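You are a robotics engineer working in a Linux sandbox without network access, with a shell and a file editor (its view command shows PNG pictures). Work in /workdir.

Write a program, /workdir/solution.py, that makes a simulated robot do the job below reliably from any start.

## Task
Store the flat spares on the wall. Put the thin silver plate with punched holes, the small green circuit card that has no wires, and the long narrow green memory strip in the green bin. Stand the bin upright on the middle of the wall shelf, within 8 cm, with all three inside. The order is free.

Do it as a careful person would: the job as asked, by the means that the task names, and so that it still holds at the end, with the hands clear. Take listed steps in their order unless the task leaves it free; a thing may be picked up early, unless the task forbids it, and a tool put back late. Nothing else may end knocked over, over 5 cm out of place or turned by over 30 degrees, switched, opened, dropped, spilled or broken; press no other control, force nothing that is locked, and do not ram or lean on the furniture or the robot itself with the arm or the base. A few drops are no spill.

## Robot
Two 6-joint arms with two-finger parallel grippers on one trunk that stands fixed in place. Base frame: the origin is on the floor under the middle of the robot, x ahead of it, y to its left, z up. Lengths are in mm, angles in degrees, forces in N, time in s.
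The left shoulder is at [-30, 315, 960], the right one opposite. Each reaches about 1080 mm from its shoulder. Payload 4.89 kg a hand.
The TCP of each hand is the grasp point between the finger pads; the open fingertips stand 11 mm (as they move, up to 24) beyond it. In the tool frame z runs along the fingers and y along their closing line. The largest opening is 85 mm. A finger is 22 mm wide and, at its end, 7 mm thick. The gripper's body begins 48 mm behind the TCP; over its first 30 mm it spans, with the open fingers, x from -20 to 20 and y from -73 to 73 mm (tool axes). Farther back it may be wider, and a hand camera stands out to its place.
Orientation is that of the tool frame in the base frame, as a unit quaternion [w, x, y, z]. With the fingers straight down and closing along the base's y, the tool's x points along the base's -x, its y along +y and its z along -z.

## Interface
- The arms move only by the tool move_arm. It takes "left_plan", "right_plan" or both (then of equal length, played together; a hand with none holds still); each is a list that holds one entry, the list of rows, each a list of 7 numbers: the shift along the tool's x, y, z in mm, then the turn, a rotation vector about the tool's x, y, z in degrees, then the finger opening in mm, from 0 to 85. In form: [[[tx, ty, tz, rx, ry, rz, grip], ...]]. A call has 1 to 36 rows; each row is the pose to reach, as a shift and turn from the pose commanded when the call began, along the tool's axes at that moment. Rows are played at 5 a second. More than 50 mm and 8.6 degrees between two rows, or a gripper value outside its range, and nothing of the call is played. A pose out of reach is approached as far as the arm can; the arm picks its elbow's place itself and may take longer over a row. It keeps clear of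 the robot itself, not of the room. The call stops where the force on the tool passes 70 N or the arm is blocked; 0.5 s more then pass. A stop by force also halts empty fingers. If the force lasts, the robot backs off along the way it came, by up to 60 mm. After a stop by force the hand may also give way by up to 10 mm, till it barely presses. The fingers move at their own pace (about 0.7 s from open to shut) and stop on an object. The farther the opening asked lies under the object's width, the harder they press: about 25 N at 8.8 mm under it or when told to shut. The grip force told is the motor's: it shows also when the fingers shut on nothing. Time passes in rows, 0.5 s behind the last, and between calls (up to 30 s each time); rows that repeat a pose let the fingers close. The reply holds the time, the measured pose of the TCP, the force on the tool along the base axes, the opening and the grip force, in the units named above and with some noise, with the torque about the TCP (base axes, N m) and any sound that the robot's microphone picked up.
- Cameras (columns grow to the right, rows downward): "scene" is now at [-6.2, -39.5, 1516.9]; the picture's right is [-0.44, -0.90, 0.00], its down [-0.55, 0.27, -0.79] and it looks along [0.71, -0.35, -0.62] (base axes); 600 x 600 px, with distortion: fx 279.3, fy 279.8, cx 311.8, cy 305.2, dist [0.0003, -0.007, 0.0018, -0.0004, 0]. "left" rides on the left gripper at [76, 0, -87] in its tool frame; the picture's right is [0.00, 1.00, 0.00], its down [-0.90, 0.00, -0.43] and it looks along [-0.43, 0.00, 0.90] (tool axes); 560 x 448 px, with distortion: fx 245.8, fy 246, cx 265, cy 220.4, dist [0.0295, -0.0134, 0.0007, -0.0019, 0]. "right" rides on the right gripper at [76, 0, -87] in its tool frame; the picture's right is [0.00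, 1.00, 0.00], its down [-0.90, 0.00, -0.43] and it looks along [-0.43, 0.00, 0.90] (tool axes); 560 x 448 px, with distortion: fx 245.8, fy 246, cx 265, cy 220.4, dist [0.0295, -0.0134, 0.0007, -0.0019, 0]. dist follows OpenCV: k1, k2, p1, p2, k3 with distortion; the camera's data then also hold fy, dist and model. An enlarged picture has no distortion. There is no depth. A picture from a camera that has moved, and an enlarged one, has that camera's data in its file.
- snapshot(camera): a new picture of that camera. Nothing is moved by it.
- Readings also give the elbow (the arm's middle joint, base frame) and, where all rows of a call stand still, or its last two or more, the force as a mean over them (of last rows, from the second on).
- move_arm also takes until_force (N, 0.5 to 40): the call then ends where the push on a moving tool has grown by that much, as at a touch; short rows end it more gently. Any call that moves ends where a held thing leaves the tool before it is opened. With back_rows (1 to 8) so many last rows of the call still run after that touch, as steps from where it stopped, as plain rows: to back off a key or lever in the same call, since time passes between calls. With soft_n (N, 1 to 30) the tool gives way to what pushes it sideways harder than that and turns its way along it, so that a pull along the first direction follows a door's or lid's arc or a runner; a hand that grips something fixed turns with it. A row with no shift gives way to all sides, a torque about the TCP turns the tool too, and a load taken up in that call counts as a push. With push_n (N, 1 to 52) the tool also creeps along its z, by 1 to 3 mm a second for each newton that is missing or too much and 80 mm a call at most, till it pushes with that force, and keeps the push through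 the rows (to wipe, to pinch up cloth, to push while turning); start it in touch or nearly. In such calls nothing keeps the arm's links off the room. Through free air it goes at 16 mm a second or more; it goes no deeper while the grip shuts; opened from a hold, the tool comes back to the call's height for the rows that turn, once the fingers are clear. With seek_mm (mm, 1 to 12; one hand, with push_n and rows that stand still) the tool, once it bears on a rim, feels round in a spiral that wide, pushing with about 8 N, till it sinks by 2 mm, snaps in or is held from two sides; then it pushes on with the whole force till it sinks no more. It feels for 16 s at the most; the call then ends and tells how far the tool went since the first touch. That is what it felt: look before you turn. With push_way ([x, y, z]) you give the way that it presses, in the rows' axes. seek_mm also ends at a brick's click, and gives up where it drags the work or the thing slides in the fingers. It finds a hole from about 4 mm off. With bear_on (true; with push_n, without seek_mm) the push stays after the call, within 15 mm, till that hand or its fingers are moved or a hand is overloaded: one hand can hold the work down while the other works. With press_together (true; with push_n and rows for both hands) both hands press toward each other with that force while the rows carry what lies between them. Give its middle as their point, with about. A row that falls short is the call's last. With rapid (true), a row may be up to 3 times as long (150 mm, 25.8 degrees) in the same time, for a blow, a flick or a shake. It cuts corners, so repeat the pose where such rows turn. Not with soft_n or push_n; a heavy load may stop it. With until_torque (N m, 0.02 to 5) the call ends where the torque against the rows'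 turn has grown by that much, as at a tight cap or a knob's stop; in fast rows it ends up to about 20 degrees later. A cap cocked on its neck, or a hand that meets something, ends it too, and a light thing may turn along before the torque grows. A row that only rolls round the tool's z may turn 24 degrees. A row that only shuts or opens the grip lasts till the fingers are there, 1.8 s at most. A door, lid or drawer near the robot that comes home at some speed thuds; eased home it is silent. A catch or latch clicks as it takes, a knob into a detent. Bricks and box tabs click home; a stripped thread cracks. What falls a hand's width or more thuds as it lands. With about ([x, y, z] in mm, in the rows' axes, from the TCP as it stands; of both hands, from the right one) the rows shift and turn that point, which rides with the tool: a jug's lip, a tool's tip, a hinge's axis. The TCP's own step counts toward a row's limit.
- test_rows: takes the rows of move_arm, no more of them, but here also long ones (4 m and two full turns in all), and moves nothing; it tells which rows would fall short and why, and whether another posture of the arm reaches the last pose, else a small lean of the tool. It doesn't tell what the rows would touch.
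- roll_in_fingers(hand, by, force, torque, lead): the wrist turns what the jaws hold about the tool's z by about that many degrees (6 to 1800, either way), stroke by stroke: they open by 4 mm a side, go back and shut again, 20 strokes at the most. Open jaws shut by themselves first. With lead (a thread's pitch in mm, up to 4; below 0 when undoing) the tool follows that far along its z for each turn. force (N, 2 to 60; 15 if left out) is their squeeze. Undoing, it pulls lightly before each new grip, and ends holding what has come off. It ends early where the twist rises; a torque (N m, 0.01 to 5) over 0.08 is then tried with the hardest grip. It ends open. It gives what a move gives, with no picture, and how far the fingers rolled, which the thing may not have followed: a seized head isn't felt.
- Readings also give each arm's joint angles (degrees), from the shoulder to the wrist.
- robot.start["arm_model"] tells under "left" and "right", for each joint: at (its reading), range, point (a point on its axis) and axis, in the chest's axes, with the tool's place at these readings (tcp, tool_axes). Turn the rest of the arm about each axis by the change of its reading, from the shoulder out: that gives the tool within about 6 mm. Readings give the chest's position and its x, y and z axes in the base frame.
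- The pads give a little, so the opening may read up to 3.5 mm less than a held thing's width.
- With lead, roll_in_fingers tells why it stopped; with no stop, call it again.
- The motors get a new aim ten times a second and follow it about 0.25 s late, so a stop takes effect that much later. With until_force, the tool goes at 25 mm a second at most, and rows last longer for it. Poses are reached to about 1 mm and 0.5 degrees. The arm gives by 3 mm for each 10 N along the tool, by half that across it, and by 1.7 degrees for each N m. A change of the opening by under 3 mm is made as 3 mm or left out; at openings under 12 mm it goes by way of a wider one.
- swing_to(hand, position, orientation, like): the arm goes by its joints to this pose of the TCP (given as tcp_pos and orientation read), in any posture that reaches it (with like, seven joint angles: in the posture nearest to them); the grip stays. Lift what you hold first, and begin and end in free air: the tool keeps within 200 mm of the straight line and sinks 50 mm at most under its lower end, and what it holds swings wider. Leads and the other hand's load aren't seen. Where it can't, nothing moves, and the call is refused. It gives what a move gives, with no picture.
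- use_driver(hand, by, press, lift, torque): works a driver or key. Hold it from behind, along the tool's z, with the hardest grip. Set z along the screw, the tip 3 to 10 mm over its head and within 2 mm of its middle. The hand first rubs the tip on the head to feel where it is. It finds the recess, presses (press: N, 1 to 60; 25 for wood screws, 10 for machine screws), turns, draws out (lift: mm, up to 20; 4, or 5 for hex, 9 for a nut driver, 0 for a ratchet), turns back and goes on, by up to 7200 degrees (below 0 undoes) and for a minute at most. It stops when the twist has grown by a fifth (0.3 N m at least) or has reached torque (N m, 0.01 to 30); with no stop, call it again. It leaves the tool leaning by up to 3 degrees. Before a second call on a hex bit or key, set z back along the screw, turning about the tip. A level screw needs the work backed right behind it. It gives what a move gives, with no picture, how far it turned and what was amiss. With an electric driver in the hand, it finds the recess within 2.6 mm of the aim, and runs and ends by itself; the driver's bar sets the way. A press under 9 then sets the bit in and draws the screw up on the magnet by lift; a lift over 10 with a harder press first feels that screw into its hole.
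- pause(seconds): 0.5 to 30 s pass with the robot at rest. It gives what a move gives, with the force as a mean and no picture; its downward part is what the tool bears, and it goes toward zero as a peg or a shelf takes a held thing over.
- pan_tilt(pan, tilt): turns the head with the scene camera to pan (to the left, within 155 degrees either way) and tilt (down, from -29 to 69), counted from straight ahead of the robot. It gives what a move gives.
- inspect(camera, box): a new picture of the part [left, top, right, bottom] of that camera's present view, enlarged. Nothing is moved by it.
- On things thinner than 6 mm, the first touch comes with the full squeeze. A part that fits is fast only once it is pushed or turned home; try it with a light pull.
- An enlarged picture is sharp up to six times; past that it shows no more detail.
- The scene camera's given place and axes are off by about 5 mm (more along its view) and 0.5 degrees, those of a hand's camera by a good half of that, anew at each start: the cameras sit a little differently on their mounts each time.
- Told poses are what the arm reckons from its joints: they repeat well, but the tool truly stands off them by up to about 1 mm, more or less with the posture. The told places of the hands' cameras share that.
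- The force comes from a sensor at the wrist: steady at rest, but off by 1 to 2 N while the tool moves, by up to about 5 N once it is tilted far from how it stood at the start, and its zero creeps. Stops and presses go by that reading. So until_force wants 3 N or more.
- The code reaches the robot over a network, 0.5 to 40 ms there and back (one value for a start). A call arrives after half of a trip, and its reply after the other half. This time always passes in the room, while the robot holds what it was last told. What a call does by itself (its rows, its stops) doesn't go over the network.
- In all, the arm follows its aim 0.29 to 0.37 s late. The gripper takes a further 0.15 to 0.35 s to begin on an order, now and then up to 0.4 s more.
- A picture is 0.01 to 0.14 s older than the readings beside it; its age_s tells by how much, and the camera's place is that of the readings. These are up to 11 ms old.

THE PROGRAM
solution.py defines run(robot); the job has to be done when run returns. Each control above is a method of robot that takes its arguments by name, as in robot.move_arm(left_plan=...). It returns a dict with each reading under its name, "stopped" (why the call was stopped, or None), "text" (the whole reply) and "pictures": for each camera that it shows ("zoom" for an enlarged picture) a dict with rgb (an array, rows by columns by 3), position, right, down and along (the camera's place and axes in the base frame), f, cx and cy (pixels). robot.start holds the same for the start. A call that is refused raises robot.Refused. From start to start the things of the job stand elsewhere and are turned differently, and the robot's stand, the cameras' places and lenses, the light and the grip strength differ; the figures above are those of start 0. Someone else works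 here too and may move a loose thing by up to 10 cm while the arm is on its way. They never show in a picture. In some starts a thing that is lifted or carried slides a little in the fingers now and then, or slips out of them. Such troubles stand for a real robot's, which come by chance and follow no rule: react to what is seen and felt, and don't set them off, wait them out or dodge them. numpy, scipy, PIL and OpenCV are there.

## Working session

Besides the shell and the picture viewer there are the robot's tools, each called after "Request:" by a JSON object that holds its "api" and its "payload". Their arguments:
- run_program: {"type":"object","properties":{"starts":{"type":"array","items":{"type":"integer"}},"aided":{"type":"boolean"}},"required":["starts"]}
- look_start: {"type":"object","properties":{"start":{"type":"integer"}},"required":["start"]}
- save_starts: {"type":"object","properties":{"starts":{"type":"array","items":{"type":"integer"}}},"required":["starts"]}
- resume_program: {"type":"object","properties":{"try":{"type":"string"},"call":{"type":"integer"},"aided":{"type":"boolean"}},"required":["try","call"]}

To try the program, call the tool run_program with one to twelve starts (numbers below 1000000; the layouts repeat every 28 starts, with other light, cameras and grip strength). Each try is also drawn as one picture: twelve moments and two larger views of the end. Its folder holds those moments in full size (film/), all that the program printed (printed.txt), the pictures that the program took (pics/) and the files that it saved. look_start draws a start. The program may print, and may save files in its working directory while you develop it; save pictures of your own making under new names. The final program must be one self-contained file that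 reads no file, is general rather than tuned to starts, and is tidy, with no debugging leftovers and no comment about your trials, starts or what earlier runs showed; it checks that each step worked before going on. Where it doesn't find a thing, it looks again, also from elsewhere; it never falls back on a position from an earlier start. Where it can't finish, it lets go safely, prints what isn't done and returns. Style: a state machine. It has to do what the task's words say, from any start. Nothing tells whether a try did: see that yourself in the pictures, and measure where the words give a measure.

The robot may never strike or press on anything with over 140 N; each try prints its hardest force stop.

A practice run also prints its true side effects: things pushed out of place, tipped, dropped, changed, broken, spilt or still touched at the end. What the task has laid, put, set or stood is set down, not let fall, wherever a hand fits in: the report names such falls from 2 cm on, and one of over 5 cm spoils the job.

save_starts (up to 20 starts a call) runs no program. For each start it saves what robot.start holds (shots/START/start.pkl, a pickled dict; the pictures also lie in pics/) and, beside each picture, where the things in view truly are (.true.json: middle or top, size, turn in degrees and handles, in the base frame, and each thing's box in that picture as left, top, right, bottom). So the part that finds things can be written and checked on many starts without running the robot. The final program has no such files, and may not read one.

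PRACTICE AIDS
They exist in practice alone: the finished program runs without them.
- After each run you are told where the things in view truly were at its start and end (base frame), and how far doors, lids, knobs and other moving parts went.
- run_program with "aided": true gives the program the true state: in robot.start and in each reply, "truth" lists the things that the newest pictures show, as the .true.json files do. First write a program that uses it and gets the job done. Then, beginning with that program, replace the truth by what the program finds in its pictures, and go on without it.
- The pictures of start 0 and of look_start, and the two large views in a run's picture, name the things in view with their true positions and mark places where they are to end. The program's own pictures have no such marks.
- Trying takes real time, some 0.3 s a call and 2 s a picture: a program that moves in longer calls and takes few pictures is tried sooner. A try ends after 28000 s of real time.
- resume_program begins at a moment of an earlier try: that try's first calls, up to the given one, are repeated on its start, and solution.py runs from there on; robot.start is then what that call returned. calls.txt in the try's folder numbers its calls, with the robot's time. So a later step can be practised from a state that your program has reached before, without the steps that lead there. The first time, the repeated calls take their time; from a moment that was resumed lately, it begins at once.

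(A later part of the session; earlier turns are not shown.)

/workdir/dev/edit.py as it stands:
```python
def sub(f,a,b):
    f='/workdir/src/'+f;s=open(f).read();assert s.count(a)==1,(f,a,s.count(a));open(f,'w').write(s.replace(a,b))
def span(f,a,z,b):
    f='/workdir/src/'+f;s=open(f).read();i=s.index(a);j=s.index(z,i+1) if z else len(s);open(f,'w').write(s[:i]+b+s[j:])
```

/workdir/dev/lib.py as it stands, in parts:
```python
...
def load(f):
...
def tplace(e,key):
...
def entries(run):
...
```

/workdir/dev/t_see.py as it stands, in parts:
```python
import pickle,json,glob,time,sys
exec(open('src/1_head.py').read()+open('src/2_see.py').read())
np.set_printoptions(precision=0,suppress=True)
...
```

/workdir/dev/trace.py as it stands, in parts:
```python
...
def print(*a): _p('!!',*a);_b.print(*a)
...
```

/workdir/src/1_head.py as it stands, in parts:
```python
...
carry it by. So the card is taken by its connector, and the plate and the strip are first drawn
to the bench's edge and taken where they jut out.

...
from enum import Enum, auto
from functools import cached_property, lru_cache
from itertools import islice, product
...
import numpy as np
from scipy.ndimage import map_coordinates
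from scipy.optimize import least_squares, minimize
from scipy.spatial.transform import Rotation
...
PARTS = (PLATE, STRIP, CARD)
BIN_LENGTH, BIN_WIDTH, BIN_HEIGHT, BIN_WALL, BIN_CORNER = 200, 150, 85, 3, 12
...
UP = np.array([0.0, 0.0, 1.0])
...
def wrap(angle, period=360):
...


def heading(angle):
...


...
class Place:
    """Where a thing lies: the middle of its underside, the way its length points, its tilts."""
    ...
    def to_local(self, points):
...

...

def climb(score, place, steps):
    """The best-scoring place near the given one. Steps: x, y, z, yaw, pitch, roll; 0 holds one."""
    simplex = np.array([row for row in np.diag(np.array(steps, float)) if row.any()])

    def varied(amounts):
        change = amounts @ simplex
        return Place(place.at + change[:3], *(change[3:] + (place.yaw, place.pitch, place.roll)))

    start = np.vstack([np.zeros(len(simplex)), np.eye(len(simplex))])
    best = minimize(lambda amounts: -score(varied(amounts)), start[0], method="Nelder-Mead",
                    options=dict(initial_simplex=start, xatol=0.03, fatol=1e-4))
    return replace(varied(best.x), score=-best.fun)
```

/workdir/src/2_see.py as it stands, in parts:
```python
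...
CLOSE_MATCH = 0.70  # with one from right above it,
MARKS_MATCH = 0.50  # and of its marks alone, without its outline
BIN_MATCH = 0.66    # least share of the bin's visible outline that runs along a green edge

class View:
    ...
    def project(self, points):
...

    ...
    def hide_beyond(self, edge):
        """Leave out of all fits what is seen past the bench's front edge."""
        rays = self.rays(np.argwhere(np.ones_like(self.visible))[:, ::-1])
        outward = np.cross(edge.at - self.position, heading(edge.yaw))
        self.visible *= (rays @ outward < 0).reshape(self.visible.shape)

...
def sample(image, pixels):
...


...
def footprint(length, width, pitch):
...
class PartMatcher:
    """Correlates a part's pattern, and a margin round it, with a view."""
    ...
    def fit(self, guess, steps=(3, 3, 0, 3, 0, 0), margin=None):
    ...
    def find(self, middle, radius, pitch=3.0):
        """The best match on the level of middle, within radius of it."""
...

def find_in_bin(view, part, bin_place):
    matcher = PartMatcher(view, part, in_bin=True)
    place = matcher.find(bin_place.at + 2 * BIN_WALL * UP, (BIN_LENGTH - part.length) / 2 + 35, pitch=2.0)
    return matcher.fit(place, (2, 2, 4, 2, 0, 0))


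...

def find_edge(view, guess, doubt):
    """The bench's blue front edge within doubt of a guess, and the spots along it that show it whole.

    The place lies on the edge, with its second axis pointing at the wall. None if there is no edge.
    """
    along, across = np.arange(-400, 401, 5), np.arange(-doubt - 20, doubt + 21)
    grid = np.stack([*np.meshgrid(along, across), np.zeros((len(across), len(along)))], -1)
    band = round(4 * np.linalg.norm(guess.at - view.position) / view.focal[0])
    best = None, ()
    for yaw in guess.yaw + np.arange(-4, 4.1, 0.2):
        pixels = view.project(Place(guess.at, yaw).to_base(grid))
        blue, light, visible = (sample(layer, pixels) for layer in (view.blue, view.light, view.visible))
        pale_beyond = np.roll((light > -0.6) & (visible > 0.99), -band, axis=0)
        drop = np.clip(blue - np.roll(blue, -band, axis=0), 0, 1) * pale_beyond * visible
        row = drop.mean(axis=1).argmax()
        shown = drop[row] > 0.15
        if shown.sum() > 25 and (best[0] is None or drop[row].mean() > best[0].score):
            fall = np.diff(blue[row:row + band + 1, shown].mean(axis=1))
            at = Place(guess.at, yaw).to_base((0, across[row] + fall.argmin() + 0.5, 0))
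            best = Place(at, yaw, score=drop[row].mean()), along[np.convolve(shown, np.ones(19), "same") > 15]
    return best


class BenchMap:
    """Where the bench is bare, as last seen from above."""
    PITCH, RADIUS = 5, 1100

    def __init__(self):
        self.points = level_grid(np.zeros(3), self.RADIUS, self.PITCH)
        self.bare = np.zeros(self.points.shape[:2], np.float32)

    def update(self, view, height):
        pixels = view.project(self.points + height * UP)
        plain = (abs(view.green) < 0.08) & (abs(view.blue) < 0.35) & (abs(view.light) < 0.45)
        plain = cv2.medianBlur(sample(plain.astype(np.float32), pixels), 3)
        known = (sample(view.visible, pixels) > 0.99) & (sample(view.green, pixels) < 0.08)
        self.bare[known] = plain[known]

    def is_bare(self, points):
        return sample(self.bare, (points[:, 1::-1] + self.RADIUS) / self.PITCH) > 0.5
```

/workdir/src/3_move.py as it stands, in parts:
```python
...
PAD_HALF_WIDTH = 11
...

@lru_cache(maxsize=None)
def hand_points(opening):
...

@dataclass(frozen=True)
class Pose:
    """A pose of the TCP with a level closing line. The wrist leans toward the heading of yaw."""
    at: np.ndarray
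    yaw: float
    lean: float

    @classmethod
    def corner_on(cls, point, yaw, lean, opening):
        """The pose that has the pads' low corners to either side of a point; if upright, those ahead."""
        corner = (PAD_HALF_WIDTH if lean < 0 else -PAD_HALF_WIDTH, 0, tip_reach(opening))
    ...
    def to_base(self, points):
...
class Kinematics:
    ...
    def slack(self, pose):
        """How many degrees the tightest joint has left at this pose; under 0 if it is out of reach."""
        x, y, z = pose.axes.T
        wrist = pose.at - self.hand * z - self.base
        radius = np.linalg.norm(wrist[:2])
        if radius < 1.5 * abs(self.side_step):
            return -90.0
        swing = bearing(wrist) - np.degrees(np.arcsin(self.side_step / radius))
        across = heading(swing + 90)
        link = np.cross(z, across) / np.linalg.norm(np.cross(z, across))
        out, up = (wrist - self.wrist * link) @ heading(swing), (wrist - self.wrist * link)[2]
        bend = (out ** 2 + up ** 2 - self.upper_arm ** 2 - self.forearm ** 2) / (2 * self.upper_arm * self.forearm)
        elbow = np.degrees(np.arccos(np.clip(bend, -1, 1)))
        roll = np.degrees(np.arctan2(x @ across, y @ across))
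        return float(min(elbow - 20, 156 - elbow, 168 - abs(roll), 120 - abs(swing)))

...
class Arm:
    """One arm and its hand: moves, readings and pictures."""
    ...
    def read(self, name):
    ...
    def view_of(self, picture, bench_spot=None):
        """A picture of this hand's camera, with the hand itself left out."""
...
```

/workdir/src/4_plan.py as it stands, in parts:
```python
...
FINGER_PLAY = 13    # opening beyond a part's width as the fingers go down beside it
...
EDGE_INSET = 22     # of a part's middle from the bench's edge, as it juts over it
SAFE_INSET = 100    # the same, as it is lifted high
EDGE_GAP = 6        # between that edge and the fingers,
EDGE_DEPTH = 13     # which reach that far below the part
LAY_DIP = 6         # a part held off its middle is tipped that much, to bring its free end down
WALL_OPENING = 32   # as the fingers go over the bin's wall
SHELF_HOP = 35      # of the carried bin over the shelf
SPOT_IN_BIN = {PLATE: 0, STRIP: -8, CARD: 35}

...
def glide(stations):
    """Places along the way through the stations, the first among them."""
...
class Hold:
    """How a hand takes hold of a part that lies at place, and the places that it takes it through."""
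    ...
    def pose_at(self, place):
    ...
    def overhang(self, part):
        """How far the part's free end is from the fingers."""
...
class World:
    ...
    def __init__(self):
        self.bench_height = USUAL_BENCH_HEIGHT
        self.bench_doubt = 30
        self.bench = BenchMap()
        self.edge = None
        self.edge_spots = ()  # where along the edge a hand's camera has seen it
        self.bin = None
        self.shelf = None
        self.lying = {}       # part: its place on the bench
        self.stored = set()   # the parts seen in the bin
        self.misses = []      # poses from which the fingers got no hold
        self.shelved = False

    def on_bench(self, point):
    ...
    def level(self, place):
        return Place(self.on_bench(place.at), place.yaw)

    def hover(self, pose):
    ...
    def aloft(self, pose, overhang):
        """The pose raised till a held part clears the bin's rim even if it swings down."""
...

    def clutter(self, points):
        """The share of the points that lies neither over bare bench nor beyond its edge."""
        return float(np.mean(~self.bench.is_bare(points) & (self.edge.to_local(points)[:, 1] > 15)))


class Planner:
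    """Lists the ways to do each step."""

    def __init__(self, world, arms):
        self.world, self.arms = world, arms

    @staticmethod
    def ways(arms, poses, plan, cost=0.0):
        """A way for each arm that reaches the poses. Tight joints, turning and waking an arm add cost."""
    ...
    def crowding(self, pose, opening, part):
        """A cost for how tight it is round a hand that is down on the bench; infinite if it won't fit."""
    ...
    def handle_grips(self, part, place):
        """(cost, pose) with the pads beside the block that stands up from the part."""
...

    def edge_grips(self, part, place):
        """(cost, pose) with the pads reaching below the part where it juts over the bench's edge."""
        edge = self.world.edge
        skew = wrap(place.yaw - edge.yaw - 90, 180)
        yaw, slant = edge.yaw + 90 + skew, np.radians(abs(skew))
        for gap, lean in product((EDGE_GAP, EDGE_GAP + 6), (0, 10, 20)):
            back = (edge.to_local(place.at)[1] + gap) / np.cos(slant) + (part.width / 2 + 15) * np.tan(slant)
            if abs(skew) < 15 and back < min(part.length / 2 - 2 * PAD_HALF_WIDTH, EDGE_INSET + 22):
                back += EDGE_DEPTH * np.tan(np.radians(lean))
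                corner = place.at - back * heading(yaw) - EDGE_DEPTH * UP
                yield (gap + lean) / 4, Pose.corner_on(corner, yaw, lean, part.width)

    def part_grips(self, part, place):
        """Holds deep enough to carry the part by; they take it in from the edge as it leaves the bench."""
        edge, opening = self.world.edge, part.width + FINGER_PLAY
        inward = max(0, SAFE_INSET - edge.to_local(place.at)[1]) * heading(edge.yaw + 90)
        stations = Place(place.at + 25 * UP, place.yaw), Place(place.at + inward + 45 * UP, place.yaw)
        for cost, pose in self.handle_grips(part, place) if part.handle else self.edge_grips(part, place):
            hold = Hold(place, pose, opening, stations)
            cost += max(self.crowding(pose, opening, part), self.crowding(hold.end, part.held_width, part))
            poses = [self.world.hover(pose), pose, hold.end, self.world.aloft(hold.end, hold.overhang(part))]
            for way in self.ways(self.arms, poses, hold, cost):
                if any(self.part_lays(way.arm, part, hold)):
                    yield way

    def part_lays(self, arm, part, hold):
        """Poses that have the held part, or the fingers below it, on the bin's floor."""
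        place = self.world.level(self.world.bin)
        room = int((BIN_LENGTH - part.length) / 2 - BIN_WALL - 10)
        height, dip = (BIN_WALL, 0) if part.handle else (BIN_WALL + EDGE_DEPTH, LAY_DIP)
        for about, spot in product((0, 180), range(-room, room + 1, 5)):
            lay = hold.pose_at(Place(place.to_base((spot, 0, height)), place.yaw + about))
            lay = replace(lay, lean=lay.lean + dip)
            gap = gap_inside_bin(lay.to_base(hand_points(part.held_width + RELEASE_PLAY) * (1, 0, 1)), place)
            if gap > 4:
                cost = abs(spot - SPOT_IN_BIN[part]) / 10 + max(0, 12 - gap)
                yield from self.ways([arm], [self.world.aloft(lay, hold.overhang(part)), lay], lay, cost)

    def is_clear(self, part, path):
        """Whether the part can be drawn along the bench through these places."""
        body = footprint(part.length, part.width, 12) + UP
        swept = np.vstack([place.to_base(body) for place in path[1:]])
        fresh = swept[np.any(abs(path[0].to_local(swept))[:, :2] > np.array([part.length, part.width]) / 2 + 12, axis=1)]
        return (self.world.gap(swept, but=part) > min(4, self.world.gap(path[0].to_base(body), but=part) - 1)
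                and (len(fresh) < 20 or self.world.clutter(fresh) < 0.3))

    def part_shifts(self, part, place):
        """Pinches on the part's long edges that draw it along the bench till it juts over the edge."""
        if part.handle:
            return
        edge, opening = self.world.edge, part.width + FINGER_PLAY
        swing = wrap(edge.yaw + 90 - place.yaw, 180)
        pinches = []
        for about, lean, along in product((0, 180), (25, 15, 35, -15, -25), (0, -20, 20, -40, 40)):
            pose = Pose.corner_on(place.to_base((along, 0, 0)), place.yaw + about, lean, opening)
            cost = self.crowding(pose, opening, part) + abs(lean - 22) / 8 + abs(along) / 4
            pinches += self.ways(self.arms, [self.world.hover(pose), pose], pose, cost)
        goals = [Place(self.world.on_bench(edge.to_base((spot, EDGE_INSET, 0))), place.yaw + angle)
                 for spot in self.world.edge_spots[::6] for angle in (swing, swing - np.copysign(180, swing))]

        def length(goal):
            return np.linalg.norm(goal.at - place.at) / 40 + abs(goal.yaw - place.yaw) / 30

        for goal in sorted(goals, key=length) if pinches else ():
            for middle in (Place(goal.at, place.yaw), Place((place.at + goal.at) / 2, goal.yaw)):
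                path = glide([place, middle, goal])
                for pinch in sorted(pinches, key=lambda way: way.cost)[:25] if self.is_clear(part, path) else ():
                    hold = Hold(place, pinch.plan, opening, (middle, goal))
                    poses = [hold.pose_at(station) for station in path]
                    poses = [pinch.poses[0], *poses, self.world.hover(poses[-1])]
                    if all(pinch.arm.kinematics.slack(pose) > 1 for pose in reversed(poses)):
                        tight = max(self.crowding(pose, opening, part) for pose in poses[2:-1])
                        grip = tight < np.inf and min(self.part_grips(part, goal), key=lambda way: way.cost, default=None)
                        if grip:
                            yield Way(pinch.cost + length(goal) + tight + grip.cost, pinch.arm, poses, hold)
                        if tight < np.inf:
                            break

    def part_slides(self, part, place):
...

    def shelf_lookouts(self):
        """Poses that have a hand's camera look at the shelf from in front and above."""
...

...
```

View /tmp/m.png

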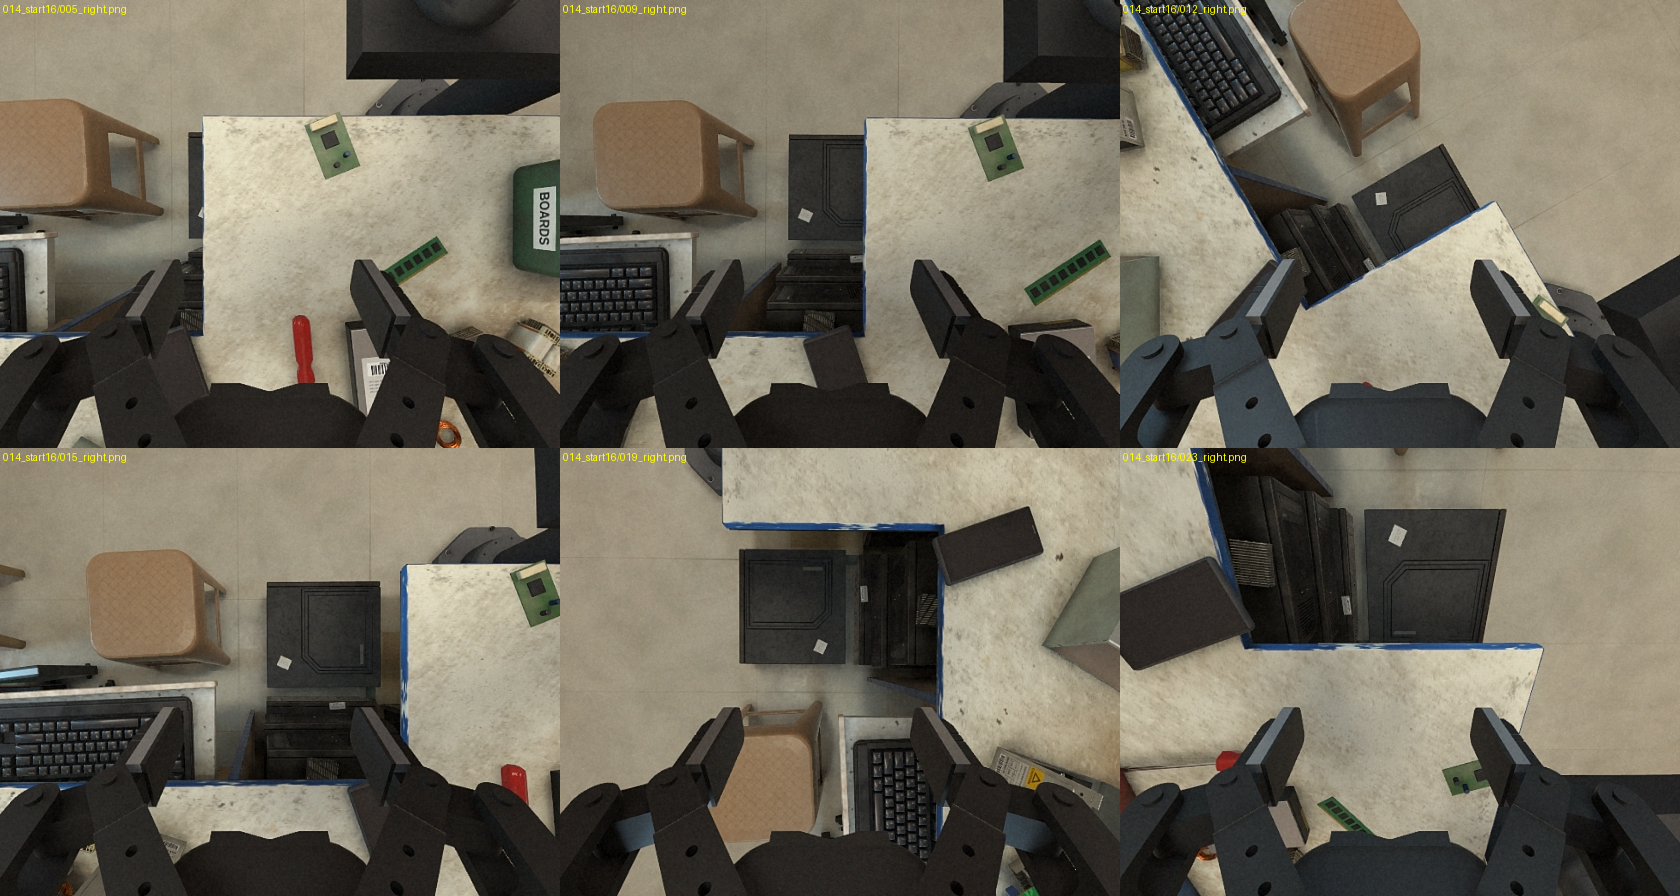

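```bash
cd /workdir && cat dev/t_plan.py dev/trace.py dev/ex6.py; ls runs; ls dev; cat /tmp/src_v1/5_job.py | head -5
```

```text
exec(open('/workdir/dev/lib.py').read())
from multiprocessing import Pool
def one(job):
    s,seed=job
    rng=np.random.default_rng(seed*100+s)
    T={}
    for c in ['scene','left','right']:
        for t in json.load(open(f'/workdir/shots/{s}/pics/000_{c}.true.json'))['things']: T.setdefault(t['name'],t)
    class R: start=pickle.load(open(f'/workdir/shots/{s}/start.pkl','rb'))
    w=World();arms=[Arm(R,'left'),Arm(R,'right')];P=Planner(w,arms);e=dict(truth=T)
    w.bench_height=760;w.bin=tplace(e,'bin');B=Place(w.bin.at,w.bin.yaw-180)
    w.shelf=Place(B.to_base((10,475,438)),B.yaw);w.edge=Place(B.to_base((0,-150,0)),B.yaw);w.edge_spots=np.arange(-700,490,5)
    for a in arms:
        v=a.view_of(R.start['pictures'][a.side],w.bin.at);v.hide(w.bin.to_base(bin_corners(4)));w.bench.update(v,760)
    w.lying={p:tplace(e,p) for p in PARTS};out=f'{s}'
    best=lambda g,n=None:min(islice(g,n),key=lambda x:x.cost,default=None)
    for p in PARTS:
        if seed:
            for _ in range(50):
                q=Place(w.lying[p].at+rng.uniform(40,100)*heading(rng.uniform(0,360)),w.lying[p].yaw+rng.uniform(-60,60))
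                body=q.to_base(footprint(p.length,p.width,10)+UP);l=w.edge.to_local(body)
                if w.gap(body,but=p)>8 and l[:,1].min()>-10 and l[:,1].max()<310 and l[:,0].max()<560: w.lying[p]=q;break
        t=time.time()
        for n,g,k in (('grip',P.part_grips,None),('shift',P.part_shifts,6),('SLIDE',P.part_slides,9)):
            b=None if (n=='shift' and p.handle) else best(g(p,w.lying[p]),k)
            if b: break
        out+=f" | {p.name[-5:]} "+(f"{n} {b.arm.side[0]} c{b.cost:.0f} l{b.plan.pose.lean}" if b else 'NONE')
        if b and n=='shift':
            g=best(P.part_grips(p,b.plan.stations[-1]));out+=f" d{np.linalg.norm(b.plan.stations[-1].at-w.lying[p].at):.0f} >{g.arm.side[0]} l{g.plan.pose.lean}"
        out+=f' {time.time()-t:.1f}s';del w.lying[p]
    if seed: w.bin=Place(w.bin.at+B.axes@(rng.uniform(-100,100),rng.uniform(-50,40),0),w.bin.yaw+rng.uniform(-60,60))
    b=best(P.bin_carries());out+=' | bin '+(f"{b.arm.side[0]} c{b.cost:.0f} l{b.plan.grip.lean}" if b else 'NONE')
    return out
cv2.setNumThreads(1)
with Pool(os.cpu_count()) as p:
    for o in p.imap(one,[(s,int(k)) for k in sys.argv[1:] for s in range(28)]): print(o,flush=True)


# ---- development trace (not part of the final program)
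import json as _json, time as _time, builtins as _b
_T={};_F=open('trace.txt','w');_S=[]
def _p(*a): _b.print(*a,file=_F,flush=True)
def print(*a): _p('!!',*a);_b.print(*a)
def _f(x): return np.round(np.asarray(x,float),1).tolist()
class _Spy:
    def __init__(s,robot):
        s._r=robot;s.start=robot.start;s.Refused=robot.Refused;s.n=0;s.log=[];s.state='';s._note('start',robot.start)
    def _note(s,name,r):
        t=r.get('truth') or []
        t=t['things'] if isinstance(t,dict) else t
        t={x['name']:x for x in t if x['name'] in ('port plate','memory module','scrap card','board bin','parts shelf')}
        _T.update(t)
        if 'left_tcp_pos' in r: s.last={k:v for k,v in r.items() if k.startswith(('left_','right_'))}
        if r.get('pictures'):
            s.log.append(dict(n=s.n,state=s.state,cams=list(r['pictures']),truth=t,reading=s.last))
            _json.dump(s.log,open('log.json','w'))
    def __getattr__(s,name):
        def call(**k):
            s.n+=1;r=getattr(s._r,name)(**k);s._note(name,r)
            if name=='move_arm':
                a='left' if 'left_plan' in k else 'right'
                extra=[l[:75].replace('the force on the tool changed by as much as','touch') for l in r['text'].split('\n') if not l.startswith(('time','left_','right_','chest','head','left joints','right joints'))]
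                _p(f"     {s.n} t{r['time']} {a[0]} n{len(k[a+'_plan'][0])} {r[a+'_tcp_pos']} F{r[a+'_ft_force']} w{r[a+'_gripper_width']}/{r[a+'_finger_force']}",*extra)
            elif name=='test_rows':
                if 'short' in r['text']: _p('     test',list(k)[0][0],r['text'][:150].replace('\n',' '))
            else: _p(f'     {s.n} {name} #{len(s.log)-1}')
            return r
        return call
_NAMES={PLATE:('port plate',90),STRIP:('memory module',0),CARD:('scrap card',0),'bin':('board bin',90),'shelf':('parts shelf',0),'edge':('',0)}
def _err(key,p):
    if isinstance(p,tuple): return _err(key,p[0])+f' spots {len(p[1])}'
    if not p: return 'none'
    o=f"{_f(p.at)} yaw {p.yaw:.1f} score {p.score:.2f}"+(f" tilts {p.pitch:.1f} {p.roll:.1f}" if p.tilt else '')
    t=_T.get(_NAMES.get(key,('',))[0])
    if t:
        c=t.get('top') or [*t['centre'][:2],t['foot_top_z'][0]]
        o+=f" ERR {_f(p.at-c)} {wrap(p.yaw-t['yaw']-_NAMES[key][1],180):.1f} tilt {t.get('tilt')}"
    return o
def _spy(f,name,key):
    def g(*a,**k):
        _spy.depth+=1
        try: r=f(*a,**k)
        finally: _spy.depth-=1
        kk=key if isinstance(key,str) else key(a)
        if not _spy.depth or k.get('margin')==0: _p('   ',name,getattr(kk,'name',''),_err(kk,r))
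        return r
    return g
_spy.depth=0
for _n,_k in (('find_in_bin',lambda a:a[1]),('fit_bin','bin'),('find_bin','bin'),('find_shelf','shelf'),('find_edge','edge')): globals()[_n]=_spy(globals()[_n],_n,_k)
for _n in ('find','fit','identify'): setattr(PartMatcher,_n,_spy(getattr(PartMatcher,_n),_n,lambda a:a[0].part))
def _spy_state(name):
    f=getattr(Job,name)
    def g(self):
        self.robot.state=f"{name} {self.part.name if self.part else ''}";_p('==',self.robot.state,f'cpu {_time.process_time():.0f}')
        _S.append(name.split('_')[0][:4]+(name.split('_')[-1][0].upper() if '_' in name else ''));return f(self)
    setattr(Job,name,g)
for _s in State: _spy_state(_s.name.lower())
def run(robot):
    try: Job(_Spy(robot)).run()
    finally: _b.print(' '.join(_S))
def run(robot):
    t=robot.start['truth'];T={x['name']:x for x in (t['things'] if isinstance(t,dict) else t)}
    S=Place(np.array([*T['parts shelf']['top'][:2],760]),T['parts shelf']['yaw'])
    L,R=Arm(robot,'left'),Arm(robot,'right');L.travel(L.rest)
    for u,yaw in ((450,90),(600,90),(600,150),(750,90),(750,0),(560,180)):
        p=Pose(S.to_base((u,-470,250))+32*heading(S.yaw+yaw),S.yaw+yaw,25)
        if yaw==180: p=Pose(S.to_base((u,-450,160)),S.yaw+yaw,0)
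        print(u,yaw,R.kinematics.slack(p),R.can_visit([p]) and R.travel(p));robot.snapshot(camera='right')
003_start1
004_start2
005_start2
007_start2
008_start0
008_start1
008_start3
008_start4
008_start5
008_start6
009_start2
009_start5
010_start16
010_start2
010_start5
011_start2
012_start16
013_start16
013_start2
014_start16
base.py
edit.py
ex1.py
ex2.py
ex3.py
ex4.py
ex5.py
ex6.py
kin.py
lib.py
lint.py
mont.py
pat.py
reach.py
t_plan.py
t_see.py
trace.py
vis0.py
# ------------------------------------------------------------------ the state machine

class State(Enum):
    SURVEY = auto()
    FIND_BIN = auto()
```

```bash
cd /workdir && cat > /tmp/a.py <<'E'
exec(open('/workdir/dev/lib.py').read())
A={}
for s in range(28):
    T={}
    for c in ['scene','left','right']:
        for t in json.load(open(f'/workdir/shots/{s}/pics/000_{c}.true.json'))['things']: T.setdefault(t['name'],t)
    b=tplace(dict(truth=T),'bin');B=Place(b.at,b.yaw-180);S=Place(B.to_base((10,470,0)),B.yaw)
    for n,t in T.items():
        c=t.get('centre') or t.get('top')
        if c: A.setdefault(n,[]).append([*S.to_local(c),*(t.get('size') or [0,0,0])[:3],*([0] if len(t.get('size') or [0,0,0])==2 else []),(t.get('foot_top_z') or [0,c[2]])[1]-760])
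    r=S.to_local((60,-420,760));l=S.to_local((60,420,760))
    print(s,'yaw%.0f'%S.yaw,'L',l[:2].round(),'R',r[:2].round(),*[(p.name[-5:],S.to_local(tplace(dict(truth=T),p).at)[:2].round().tolist(),round(wrap(tplace(dict(truth=T),p).yaw-S.yaw))) for p in PARTS])
for n,a in sorted(A.items(),key=lambda x:np.mean(x[1],0)[0]):
    a=np.array(a)
    if a[:,6].mean()>60 or (a[:,1].mean()<-250 and a[:,6].mean()>-200): print(n,len(a),a.mean(0).round(),a.std(0)[:2].round())
E
python3 /tmp/a.py
```

```text
0 yaw-135 L [ -169. -1404.] R [ 425. -810.] ('plate', [-370.0, -520.0], 137) ('strip', [426.0, -362.0], -4) (' card', [368.0, -563.0], 5)
1 yaw-90 L [-600. -840.] R [ 240. -840.] ('plate', [-330.0, -499.0], 94) ('strip', [189.0, -577.0], 53) (' card', [289.0, -566.0], 83)
2 yaw-90 L [-650. -790.] R [ 190. -790.] ('plate', [-232.0, -444.0], 60) ('strip', [436.0, -444.0], -103) (' card', [303.0, -396.0], -49)
3 yaw-90 L [-600. -840.] R [ 240. -840.] ('plate', [-265.0, -378.0], -20) ('strip', [274.0, -488.0], -74) (' card', [151.0, -394.0], -112)
4 yaw-90 L [-600. -840.] R [ 240. -840.] ('plate', [-279.0, -477.0], -147) ('strip', [325.0, -521.0], -53) (' card', [436.0, -509.0], -177)
5 yaw-90 L [-600. -840.] R [ 240. -840.] ('plate', [-389.0, -525.0], -27) ('strip', [314.0, -565.0], -91) (' card', [172.0, -543.0], -51)
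6 yaw-90 L [-600. -840.] R [ 240. -840.] ('plate', [-335.0, -457.0], -45) ('strip', [320.0, -567.0], -157) (' card', [226.0, -435.0], -15)
7 yaw-90 L [-600. -840.] R [ 240. -840.] ('plate', [-264.0, -458.0], -52) ('strip', [226.0, -555.0], -27) (' card', [219.0, -451.0], 67)
8 yaw-135 L [ -169. -1404.] R [ 425. -810.] ('plate', [-310.0, -413.0], 7) ('strip', [431.0, -529.0], -91) (' card', [213.0, -563.0], 128)
9 yaw-135 L [ -170. -1405.] R [ 424. -811.] ('plate', [-323.0, -490.0], 27) ('strip', [223.0, -558.0], 31) (' card', [324.0, -404.0], -179)
10 yaw-90 L [-600. -840.] R [ 240. -840.] ('plate', [-322.0, -474.0], 142) ('strip', [286.0, -571.0], -147) (' card', [416.0, -568.0], 108)
11 yaw-135 L [ -169. -1404.] R [ 425. -810.] ('plate', [-340.0, -459.0], -17) ('strip', [300.0, -575.0], -136) (' card', [344.0, -387.0], 7)
12 yaw-90 L [-550. -790.] R [ 290. -790.] ('plate', [-362.0, -424.0], -140) ('strip', [300.0, -404.0], 7) (' card', [469.0, -431.0], 37)
13 yaw-90 L [-550. -790.] R [ 290. -790.] ('plate', [-301.0, -501.0], 42) ('strip', [185.0, -573.0], 166) (' card', [331.0, -461.0], 146)
14 yaw-90 L [-550. -790.] R [ 290. -790.] ('plate', [-396.0, -535.0], -93) ('strip', [252.0, -477.0], -89) (' card', [430.0, -534.0], -65)
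15 yaw-90 L [-550. -790.] R [ 290. -790.] ('plate', [-352.0, -501.0], -51) ('strip', [130.0, -541.0], -93) (' card', [409.0, -464.0], 75)
16 yaw-90 L [-650. -790.] R [ 190. -790.] ('plate', [-211.0, -470.0], -24) ('strip', [245.0, -395.0], 33) (' card', [351.0, -577.0], 111)
17 yaw-90 L [-500. -840.] R [ 340. -840.] ('plate', [-256.0, -542.0], -149) ('strip', [265.0, -445.0], -175) (' card', [208.0, -556.0], -50)
18 yaw-90 L [-550. -790.] R [ 290. -790.] ('plate', [-389.0, -519.0], -153) ('strip', [194.0, -562.0], 173) (' card', [395.0, -544.0], 153)
19 yaw-90 L [-600. -840.] R [ 240. -840.] ('plate', [-232.0, -424.0], -129) ('strip', [246.0, -541.0], 136) (' card', [414.0, -475.0], -107)
20 yaw-90 L [-600. -840.] R [ 240. -840.] ('plate', [-409.0, -503.0], 103) ('strip', [230.0, -545.0], 59) (' card', [418.0, -402.0], 57)
21 yaw-90 L [-600. -840.] R [ 240. -840.] ('plate', [-395.0, -490.0], 49) ('strip', [344.0, -407.0], -28) (' card', [322.0, -548.0], 124)
22 yaw-90 L [-550. -790.] R [ 290. -790.] ('plate', [-347.0, -487.0], -134) ('strip', [256.0, -505.0], 56) (' card', [427.0, -555.0], 158)
23 yaw-90 L [-600. -840.] R [ 240. -840.] ('plate', [-416.0, -480.0], -163) ('strip', [296.0, -395.0], 166) (' card', [381.0, -582.0], -90)
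24 yaw-135 L [ -169. -1404.] R [ 425. -810.] ('plate', [-317.0, -541.0], 105) ('strip', [194.0, -588.0], 178) (' card', [183.0, -496.0], 26)
25 yaw-90 L [-550. -790.] R [ 290. -790.] ('plate', [-202.0, -381.0], 57) ('strip', [189.0, -554.0], 22) (' card', [197.0, -394.0], -101)
26 yaw-90 L [-550. -790.] R [ 290. -790.] ('plate', [-342.0, -510.0], -119) ('strip', [213.0, -498.0], 82) (' card', [333.0, -399.0], 76)
27 yaw-90 L [-550. -790.] R [ 290. -790.] ('plate', [-252.0, -427.0], -100) ('strip', [230.0, -488.0], -144) (' card', [337.0, -422.0], -116)
port plate 28 [-319. -476.    1.   48.  158.    3.    3.] [61. 44.]
board bin 28 [ -10. -470.   42.  150.  200.   85.   85.] [0. 0.]
parts shelf 27 [ -0.   0. 438. 560. 180.   0. 438.] [0. 0.]
memory module 28 [ 269. -508.    1.  133.   30.    2.    2.] [75. 66.]
scrap card 28 [ 324. -486.    6.   85.   55.   13.   13.] [92. 69.]
```

```bash
cd /workdir && cp -r src /tmp/src_v2 && cat > /tmp/e.py <<'E'
exec(open('/workdir/dev/edit.py').read())
sub('1_head.py','from scipy.ndimage import map_coordinates\nfrom scipy.optimize import least_squares, minimize','from scipy.ndimage import binary_closing, binary_erosion, map_coordinates\nfrom scipy.optimize import minimize')
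sub('1_head.py',"to the bench's edge and taken","to an edge of the bench and taken")
sub('1_head.py','def climb(score','''@dataclass(frozen=True)
class Edge(Place):
    """A place on an edge of the bench, with its second axis pointing in over the bench."""
    spots: tuple = ()  # where along it the edge has been seen whole, with room to either side

    def inset(self, points):
        return self.to_local(points)[..., 1]


def climb(score''')
sub('2_see.py',"what is seen past the bench's front edge.","what is seen past an edge of the bench.")
sub('2_see.py','''MARKS_MATCH = 0.50  # and of its marks alone, without its outline
''','''INNER_MATCH = 0.60  # with one of the bin's inside,
MARKS_MATCH = 0.50  # and of its marks alone, without its outline
''')
span('2_see.py','def find_in_bin(','@lru_cache','''def shows_in_bin(view, part, bin_place):
    matcher = PartMatcher(view, part, in_bin=True)
    place = matcher.find(bin_place.at + 2 * BIN_WALL * UP, (BIN_LENGTH - part.length) / 2 + 35, pitch=2.0)
    corners = bin_place.to_local(place.to_base(footprint(part.length, part.width, part.length)))
    within = np.all(abs(corners[:, :2]) < np.array([BIN_LENGTH, BIN_WIDTH]) / 2 + 8)
    return within and matcher.fit(place, (2, 2, 4, 2, 0, 0)).score > INNER_MATCH


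''')
span('2_see.py','def find_edge(','class BenchMap','''def find_edge(view, guess, doubt):
    """The edge of the bench within doubt of a guess, where its blue face meets its pale top; or None."""
    along, across = np.arange(-400, 401, 5), np.arange(-doubt - 20, doubt + 21)
    grid = np.stack([*np.meshgrid(along, across), np.zeros((len(across), len(along)))], -1)
    band = round(4 * np.linalg.norm(guess.at - view.position) / view.focal[0])
    found = []
    for yaw in guess.yaw + np.arange(-4, 4.1, 0.2):
        pixels = view.project(Place(guess.at, yaw).to_base(grid))
        blue, light, visible = (sample(layer, pixels) for layer in (view.blue, view.light, view.visible))
        pale_beyond = np.roll((light > -0.6) & (visible > 0.99), -band, axis=0)
        drop = (np.clip(blue - np.roll(blue, -band, axis=0), 0, 1) * pale_beyond * visible)[:-band]
        row = drop.mean(axis=1).argmax()
        shown = drop[row] > 0.15
        spots = along[binary_erosion(binary_closing(shown, np.ones(9)), np.ones(25))]
        if len(spots):
            fall = np.diff(blue[row:row + band + 1, shown].mean(axis=1))
            at = Place(guess.at, yaw).to_base((0, across[row] + fall.argmin() + 0.5, 0))
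            found.append(Edge(at, yaw, score=drop[row].mean(), spots=tuple(spots)))
    return max(found, key=lambda edge: edge.score, default=None)


''')
sub('3_move.py','min(elbow - 20, 156 - elbow, 168 - abs(roll), 120 - abs(swing)))','min(elbow - 20, 156 - elbow, 168 - abs(roll), 120 - abs(swing), (radius - 250) / 10))')
E
python3 /tmp/e.py && cat > /tmp/a.py <<'E'
exec(open('/workdir/dev/lib.py').read())
T={t['name']:t for t in json.load(open('/workdir/shots/16/pics/000_scene.true.json'))['things']}
S=Place(np.array([*T['parts shelf']['top'][:2],760]),T['parts shelf']['yaw'])
for n in (5,9,12,15,19,23):
    p=load(f'/workdir/runs/014_start16/pics/{n:03d}_right')
    cam=np.array([p['right'],p['down'],p['along']]).T
    camt=np.array([[0,1,0],[-.9,0,-.43],[-.43,0,.9]]).T
    R=cam@np.linalg.inv(camt);tcp=p['position']-R@(76,0,-87)
    a=Arm.__new__(Arm);a.side='right';q=Rotation.from_matrix(R).as_quat()
    a.reading=dict(right_tcp_pos=tcp,right_orientation=np.roll(q,1),right_gripper_width=85)
    u=S.to_local(p['position'])[0]
    for bs in (u,300):
        v=a.view_of(p,S.to_base((bs,-470,0)))
        e=find_edge(v,Place(S.to_base((u-130,-470,0)),S.yaw+90),110)
        print(n,round(u),e and (S.to_local(e.at),round(e.yaw-S.yaw,1),round(e.score,3),e.spots[0],e.spots[-1],len(e.spots)))
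E
python3 /tmp/a.py
```

```text
5 450 None
5 450 None
9 601 (array([ 542.1, -470.2,    0. ]), np.float64(89.8), np.float32(0.233), np.int64(-85), np.int64(110), 40)
9 601 (array([ 542.1, -470.2,    0. ]), np.float64(89.8), np.float32(0.232), np.int64(-85), np.int64(110), 40)
12 599 (array([ 541.8, -470.3,    0. ]), np.float64(89.8), np.float32(0.231), np.int64(-85), np.int64(110), 40)
12 599 (array([ 541.8, -470.3,    0. ]), np.float64(89.8), np.float32(0.231), np.int64(-85), np.int64(110), 40)
15 750 (array([ 544.5, -469.7,    0. ]), np.float64(89.8), np.float32(0.235), np.int64(-85), np.int64(15), 21)
15 750 (array([ 544.5, -469.7,    0. ]), np.float64(89.8), np.float32(0.235), np.int64(-85), np.int64(15), 21)
19 749 (array([ 544.5, -469.7,    0. ]), np.float64(89.8), np.float32(0.352), np.int64(-85), np.int64(110), 40)
19 749 (array([ 544.5, -469.7,    0. ]), np.float64(89.8), np.float32(0.352), np.int64(-85), np.int64(110), 40)
23 637 (array([ 542.1, -470.1,    0. ]), np.float64(89.8), np.float32(0.341), np.int64(-85), np.int64(110), 40)
23 637 (array([ 542.1, -470.1,    0. ]), np.float64(89.8), np.float32(0.341), np.int64(-85), np.int64(110), 40)
```

```bash
cd /workdir && cat > /tmp/e.py <<'E'
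exec(open('/workdir/dev/edit.py').read())
P='4_plan.py'
sub(P,"LAY_DIP = 6 ","BASE_BERTH = 330    # a hand that lifts a part keeps that far from the other arm's base\nLAY_DIP = 6 ")
sub(P,'''        self.edge = None
        self.edge_spots = ()  # where along the edge a hand's camera has seen it
''','''        self.edges = {}       # side: that edge of the bench
''')
sub(P,"SPOT_IN_BIN = {","LEFT, FRONT, RIGHT = -1, 0, 1  # sides of the bench\nSPOT_IN_BIN = {")
sub(P,"        return Place(self.on_bench(place.at), place.yaw)\n","        return replace(place, at=self.on_bench(place.at), pitch=0.0, roll=0.0)\n")
span(P,"    def clutter(self","class Planner",'''    def inset(self, points):
        """How far each point is in from the nearest edge of the bench."""
        return np.min([edge.inset(points) for edge in self.edges.values()], axis=0)

    def clutter(self, points):
        """The share of the points that lies neither over bare bench nor beyond an edge."""
        return float(np.mean(~self.bench.is_bare(points) & (self.inset(points) > 15)))


''')
span(P,"    def edge_grips(","    def part_lays",'''    def edge_grips(self, part, place):
        """(cost, pose) with the pads reaching below the part where it juts over an edge of the bench."""
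        for edge, gap, lean in product(self.world.edges.values(), (EDGE_GAP, EDGE_GAP + 6), (0, 10, 20)):
            skew = wrap(place.yaw - edge.yaw - 90, 180)
            yaw, slant = edge.yaw + 90 + skew, np.radians(abs(skew))
            back = (edge.inset(place.at) + gap) / np.cos(slant) + (part.width / 2 + 15) * np.tan(slant)
            if abs(skew) < 15 and back < min(part.length / 2 - 2 * PAD_HALF_WIDTH, EDGE_INSET + 22):
                back += EDGE_DEPTH * np.tan(np.radians(lean))
                corner = place.at - back * heading(yaw) - EDGE_DEPTH * UP
                yield (gap + lean) / 4, Pose.corner_on(corner, yaw, lean, part.width)

    def part_grips(self, part, place):
        """Holds deep enough to carry the part by; they take it in from the edges as it leaves the bench."""
        world, opening = self.world, part.width + FINGER_PLAY
        inward = sum(max(0, SAFE_INSET - edge.inset(place.at)) * heading(edge.yaw + 90)
                     for edge in world.edges.values())
        stations = Place(place.at + 25 * UP, place.yaw), Place(place.at + inward + 45 * UP, place.yaw)
        arms = [arm for arm, other in zip(self.arms, reversed(self.arms))
                if np.linalg.norm((place.at - other.kinematics.base)[:2]) > BASE_BERTH]
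        for cost, pose in self.handle_grips(part, place) if part.handle else self.edge_grips(part, place):
            hold = Hold(place, pose, opening, stations)
            cost += max(self.crowding(pose, opening, part), self.crowding(hold.end, part.held_width, part))
            poses = [world.hover(pose), pose, hold.end, world.aloft(hold.end, hold.overhang(part))]
            for way in self.ways(arms, poses, hold, cost):
                if any(self.part_lays(way.arm, part, hold)):
                    yield way

''')
span(P,"    def is_clear(","    def shelf_lookouts",'''    def is_clear(self, part, path):
        """Whether the part can be drawn along the bench through these places."""
        body = footprint(part.length, part.width, 12) + UP
        swept = np.vstack([place.to_base(body) for place in path[1:]])
        fresh = swept[np.any(abs(path[0].to_local(swept)) > body.max(axis=0) + 12, axis=1)]
        return (self.world.gap(swept, but=part) > min(4, self.world.gap(path[0].to_base(body), but=part) - 1)
                and (len(fresh) < 20 or self.world.clutter(fresh) < 0.3))

    def jutting_places(self, part):
        """(cost, place) wherever the part could be gripped as it juts over an edge."""
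        places = [Place(self.world.on_bench(edge.to_base((spot, EDGE_INSET, 0))), edge.yaw + 90)
                  for edge in self.world.edges.values() for spot in edge.spots[::5]]
        costs = [min((way.cost for way in self.part_grips(part, place)), default=np.inf) for place in places]
        return [(cost, place) for cost, place in zip(costs, places) if cost < np.inf]

    def pinches(self, part, place):
        """The best ways to set the pads' corners on the bench, to either side of the part."""
        opening, ways = part.width + FINGER_PLAY, []
        for about, lean, along in product((0, 180), (25, 15, 35, -15, -25), (0, -20, 20, -40, 40)):
            pose = Pose.corner_on(place.to_base((along, 0, 0)), place.yaw + about, lean, opening)
            cost = self.crowding(pose, opening, part) + abs(lean - 22) / 8 + abs(along) / 4
            ways += self.ways(self.arms, [self.world.hover(pose), pose], Hold(place, pose, opening), cost)
        return sorted(ways, key=lambda way: way.cost)[:25]

    def part_shifts(self, part, place, targets=None):
        """Pinches on the part's long edges that draw it along the bench till it juts over an edge."""
        pinches = [] if part.handle else self.pinches(part, place)
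        goals = []
        for cost, target in pinches and (targets or self.jutting_places(part)):
            swing = wrap(target.yaw - place.yaw, 180)
            cost += np.linalg.norm(target.at - place.at) / 40
            goals += [(cost + abs(angle) / 30, Place(target.at, place.yaw + angle))
                      for angle in (swing, swing - np.copysign(180, swing))]
        for cost, goal in sorted(goals, key=lambda goal: goal[0]):
            for middle in (Place((place.at + goal.at) / 2, goal.yaw), Place(goal.at, place.yaw)):
                path = glide([place, middle, goal])
                for pinch in pinches if self.is_clear(part, path) else ():
                    hold = replace(pinch.plan, stations=(middle, goal))
                    if all(pinch.arm.kinematics.slack(hold.pose_at(station)) > 1 for station in reversed(path)):
                        poses = [hold.pose_at(station) for station in path]
                        tight = max(self.crowding(pose, hold.opening, part) for pose in poses[1:])
                        poses = [self.world.hover(poses[0]), *poses, self.world.hover(poses[-1])]
                        way = next(self.ways([pinch.arm], poses, hold, pinch.cost + cost + tight), None)
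                        if way:
                            yield way
                            break

    def part_slides(self, part, place):
        """Presses with shut fingertips that slide the part to where the fingers can get round it."""
        takes = self.part_grips if part.handle else partial(self.part_shifts, targets=self.jutting_places(part))
        for distance, way in product((35, 60, 90, 130, 180), range(0, 360, 30)):
            goal = Place(place.at + distance * heading(way), place.yaw)
            if not (self.world.inset(goal.at) > 40 and self.is_clear(part, glide([place, goal]))
                    and any(takes(part, goal))):
                continue
            presses = []
            for yaw, lean in product(range(0, 360, 30), (10, 25, 45, -25)):
                hold = Hold(place, Pose.corner_on(place.at + 2 * UP, place.yaw + yaw, lean, 0), 0, (goal,))
                poses = [self.world.hover(hold.pose), hold.pose, hold.end]
                tight = max(self.crowding(pose, 0, part) for pose in poses[1:])
                presses += self.ways(self.arms, poses, hold, tight + distance / 30 + abs(lean - 10) / 20)
            yield from sorted(presses, key=lambda way: way.cost)[:3]

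''')
sub('1_head.py','cached_property, lru_cache','cached_property, lru_cache, partial')
E
python3 /tmp/e.py && sed -i 's/w.edge=Place(B.to_base((0,-150,0)),B.yaw);w.edge_spots=np.arange(-700,490,5)/w.edges={0:Edge(B.to_base((0,-150,0)),B.yaw,spots=tuple(range(-700,490,5))),1:Edge(B.to_base((551,0,0)),B.yaw+90,spots=tuple(range(-85,111,5)))}/; s/w.edge.to_local/w.edges[0].to_local/' dev/t_plan.py && time python3 dev/t_plan.py 0
```

```text
0 | plate shift r c6 l25 d78 >r l0 0.6s | strip shift r c10 l25 d94 >r l0 0.6s |  card SLIDE r c8 l45 0.4s | bin r c1 l-35
1 | plate shift r c5 l25 d99 >r l0 0.6s | strip SLIDE l c7 l10 2.0s |  card SLIDE l c8 l10 0.2s | bin r c0 l-35
2 | plate shift l c8 l25 d154 >l l0 0.6s | strip shift r c11 l25 d84 >r l0 0.5s |  card grip r c4 l10 0.0s | bin r c0 l-35
3 | plate shift l c12 l25 d220 >l l0 0.6s | strip shift r c13 l25 d247 >r l0 0.5s |  card grip r c4 l10 0.0s | bin r c0 l-35
4 | plate shift l c9 l25 d121 >r l0 0.6s | strip SLIDE r c7 l45 1.6s |  card grip r c5 l10 0.0s | bin r c0 l-35
5 | plate shift r c8 l25 d79 >r l0 0.7s | strip shift r c15 l35 d205 >r l0 0.6s |  card SLIDE l c8 l45 0.2s | bin r c0 l-35
6 | plate shift l c8 l25 d141 >r l0 0.6s | strip shift r c20 l35 d208 >r l0 0.5s |  card grip l c4 l10 0.0s | bin r c0 l-35
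7 | plate shift r c8 l25 d140 >r l0 0.6s | strip SLIDE r c12 l45 2.3s |  card grip l c4 l0 0.0s | bin r c0 l-35
8 | plate shift r c12 l25 d185 >l l0 0.7s | strip shift r c14 l35 d152 >r l0 0.6s |  card grip r c10 l30 0.0s | bin r c1 l-35
9 | plate shift l c10 l25 d109 >r l0 0.7s | strip shift l c17 l-15 d71 >l l0 0.6s |  card grip r c4 l0 0.0s | bin r c1 l-35
10 | plate shift l c8 l25 d125 >r l0 0.6s | strip shift r c32 l35 d301 >r l0 0.6s |  card grip r c14 l30 0.0s | bin r c0 l-35
11 | plate shift r c9 l25 d139 >r l0 0.6s | strip shift l c17 l15 d137 >l l0 0.7s |  card grip r c4 l10 0.0s | bin r c1 l-35
12 | plate shift l c10 l25 d202 >r l0 0.6s | strip NONE 4.4s |  card grip r c2 l10 0.0s | bin l c0 l35
13 | plate shift l c8 l25 d105 >r l0 0.6s | strip SLIDE l c11 l45 2.9s |  card grip l c5 l10 0.0s | bin l c0 l35
14 | plate shift r c6 l25 d150 >r l0 0.6s | strip shift r c14 l25 d284 >r l0 0.5s |  card grip r c9 l30 0.0s | bin l c0 l35
15 | plate shift r c8 l25 d134 >r l0 0.6s | strip SLIDE l c12 l45 2.2s |  card grip r c8 l20 0.0s | bin l c0 l35
16 | plate shift l c9 l25 d128 >l l0 0.6s | strip shift r c14 l25 d276 >r l0 0.5s |  card SLIDE r c9 l45 0.3s | bin r c0 l-35
17 | plate shift l c7 l25 d56 >r l0 0.6s | strip shift r c13 l25 d254 >r l0 0.5s |  card grip r c5 l10 0.0s | bin l c0 l-35
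18 | plate shift r c10 l25 d151 >r l0 0.6s | strip SLIDE l c8 l45 3.2s |  card SLIDE r c9 l45 0.5s | bin l c0 l35
19 | plate shift r c9 l25 d174 >l l0 0.6s | strip SLIDE r c7 l45 3.7s |  card grip r c2 l10 0.0s | bin r c0 l-35
20 | plate shift l c5 l25 d107 >r l0 0.6s | strip shift r c16 l35 d289 >r l0 0.5s |  card grip r c3 l0 0.0s | bin r c0 l-35
21 | plate shift r c7 l25 d114 >r l0 0.6s | strip shift r c12 l25 d177 >r l0 0.5s |  card SLIDE r c8 l45 0.2s | bin r c0 l-35
22 | plate shift r c8 l25 d141 >r l0 0.5s | strip shift r c18 l35 d273 >r l0 0.5s |  card SLIDE r c8 l45 0.3s | bin l c0 l35
23 | plate shift l c10 l25 d131 >r l0 0.6s | strip shift r c12 l25 d223 >r l0 0.5s |  card grip r c6 l20 0.0s | bin r c0 l-35
24 | plate shift l c6 l25 d58 >l l0 0.7s | strip shift r c19 l35 d386 >r l0 1.3s |  card grip r c5 l0 0.0s | bin r c1 l-35
25 | plate shift l c10 l25 d219 >r l0 0.6s | strip SLIDE l c8 l45 2.4s |  card grip l c3 l10 0.0s | bin l c0 l35
26 | plate shift r c7 l25 d120 >r l0 0.6s | strip SLIDE l c6 l10 1.4s |  card grip l c3 l0 0.0s | bin r c0 l-35
27 | plate shift l c7 l25 d172 >r l0 0.5s | strip SLIDE l c11 l10 2.4s |  card grip r c4 l10 0.0s | bin l c0 l35
real	0m34.272s
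user	1m4.343s
sys	0m0.437s
```

```bash
cd /workdir && ls runs/013_start2 runs/013_start2/film | head -40; ls runs/013_start2/pics | grep scene
```

```text
runs/013_start2:
calls.txt
film
film.png
log.json
pics
printed.txt
solution.py
trace.txt

runs/013_start2/film:
00_0s.png
01_10s.png
02_27s.png
03_42s.png
04_57s.png
05_77s.png
06_101s.png
07_116s.png
08_139s.png
09_159s.png
10_190s.png
11_191s.png
000_scene.json
000_scene.png
005_scene.json
005_scene.png
100_scene.json
100_scene.png
```

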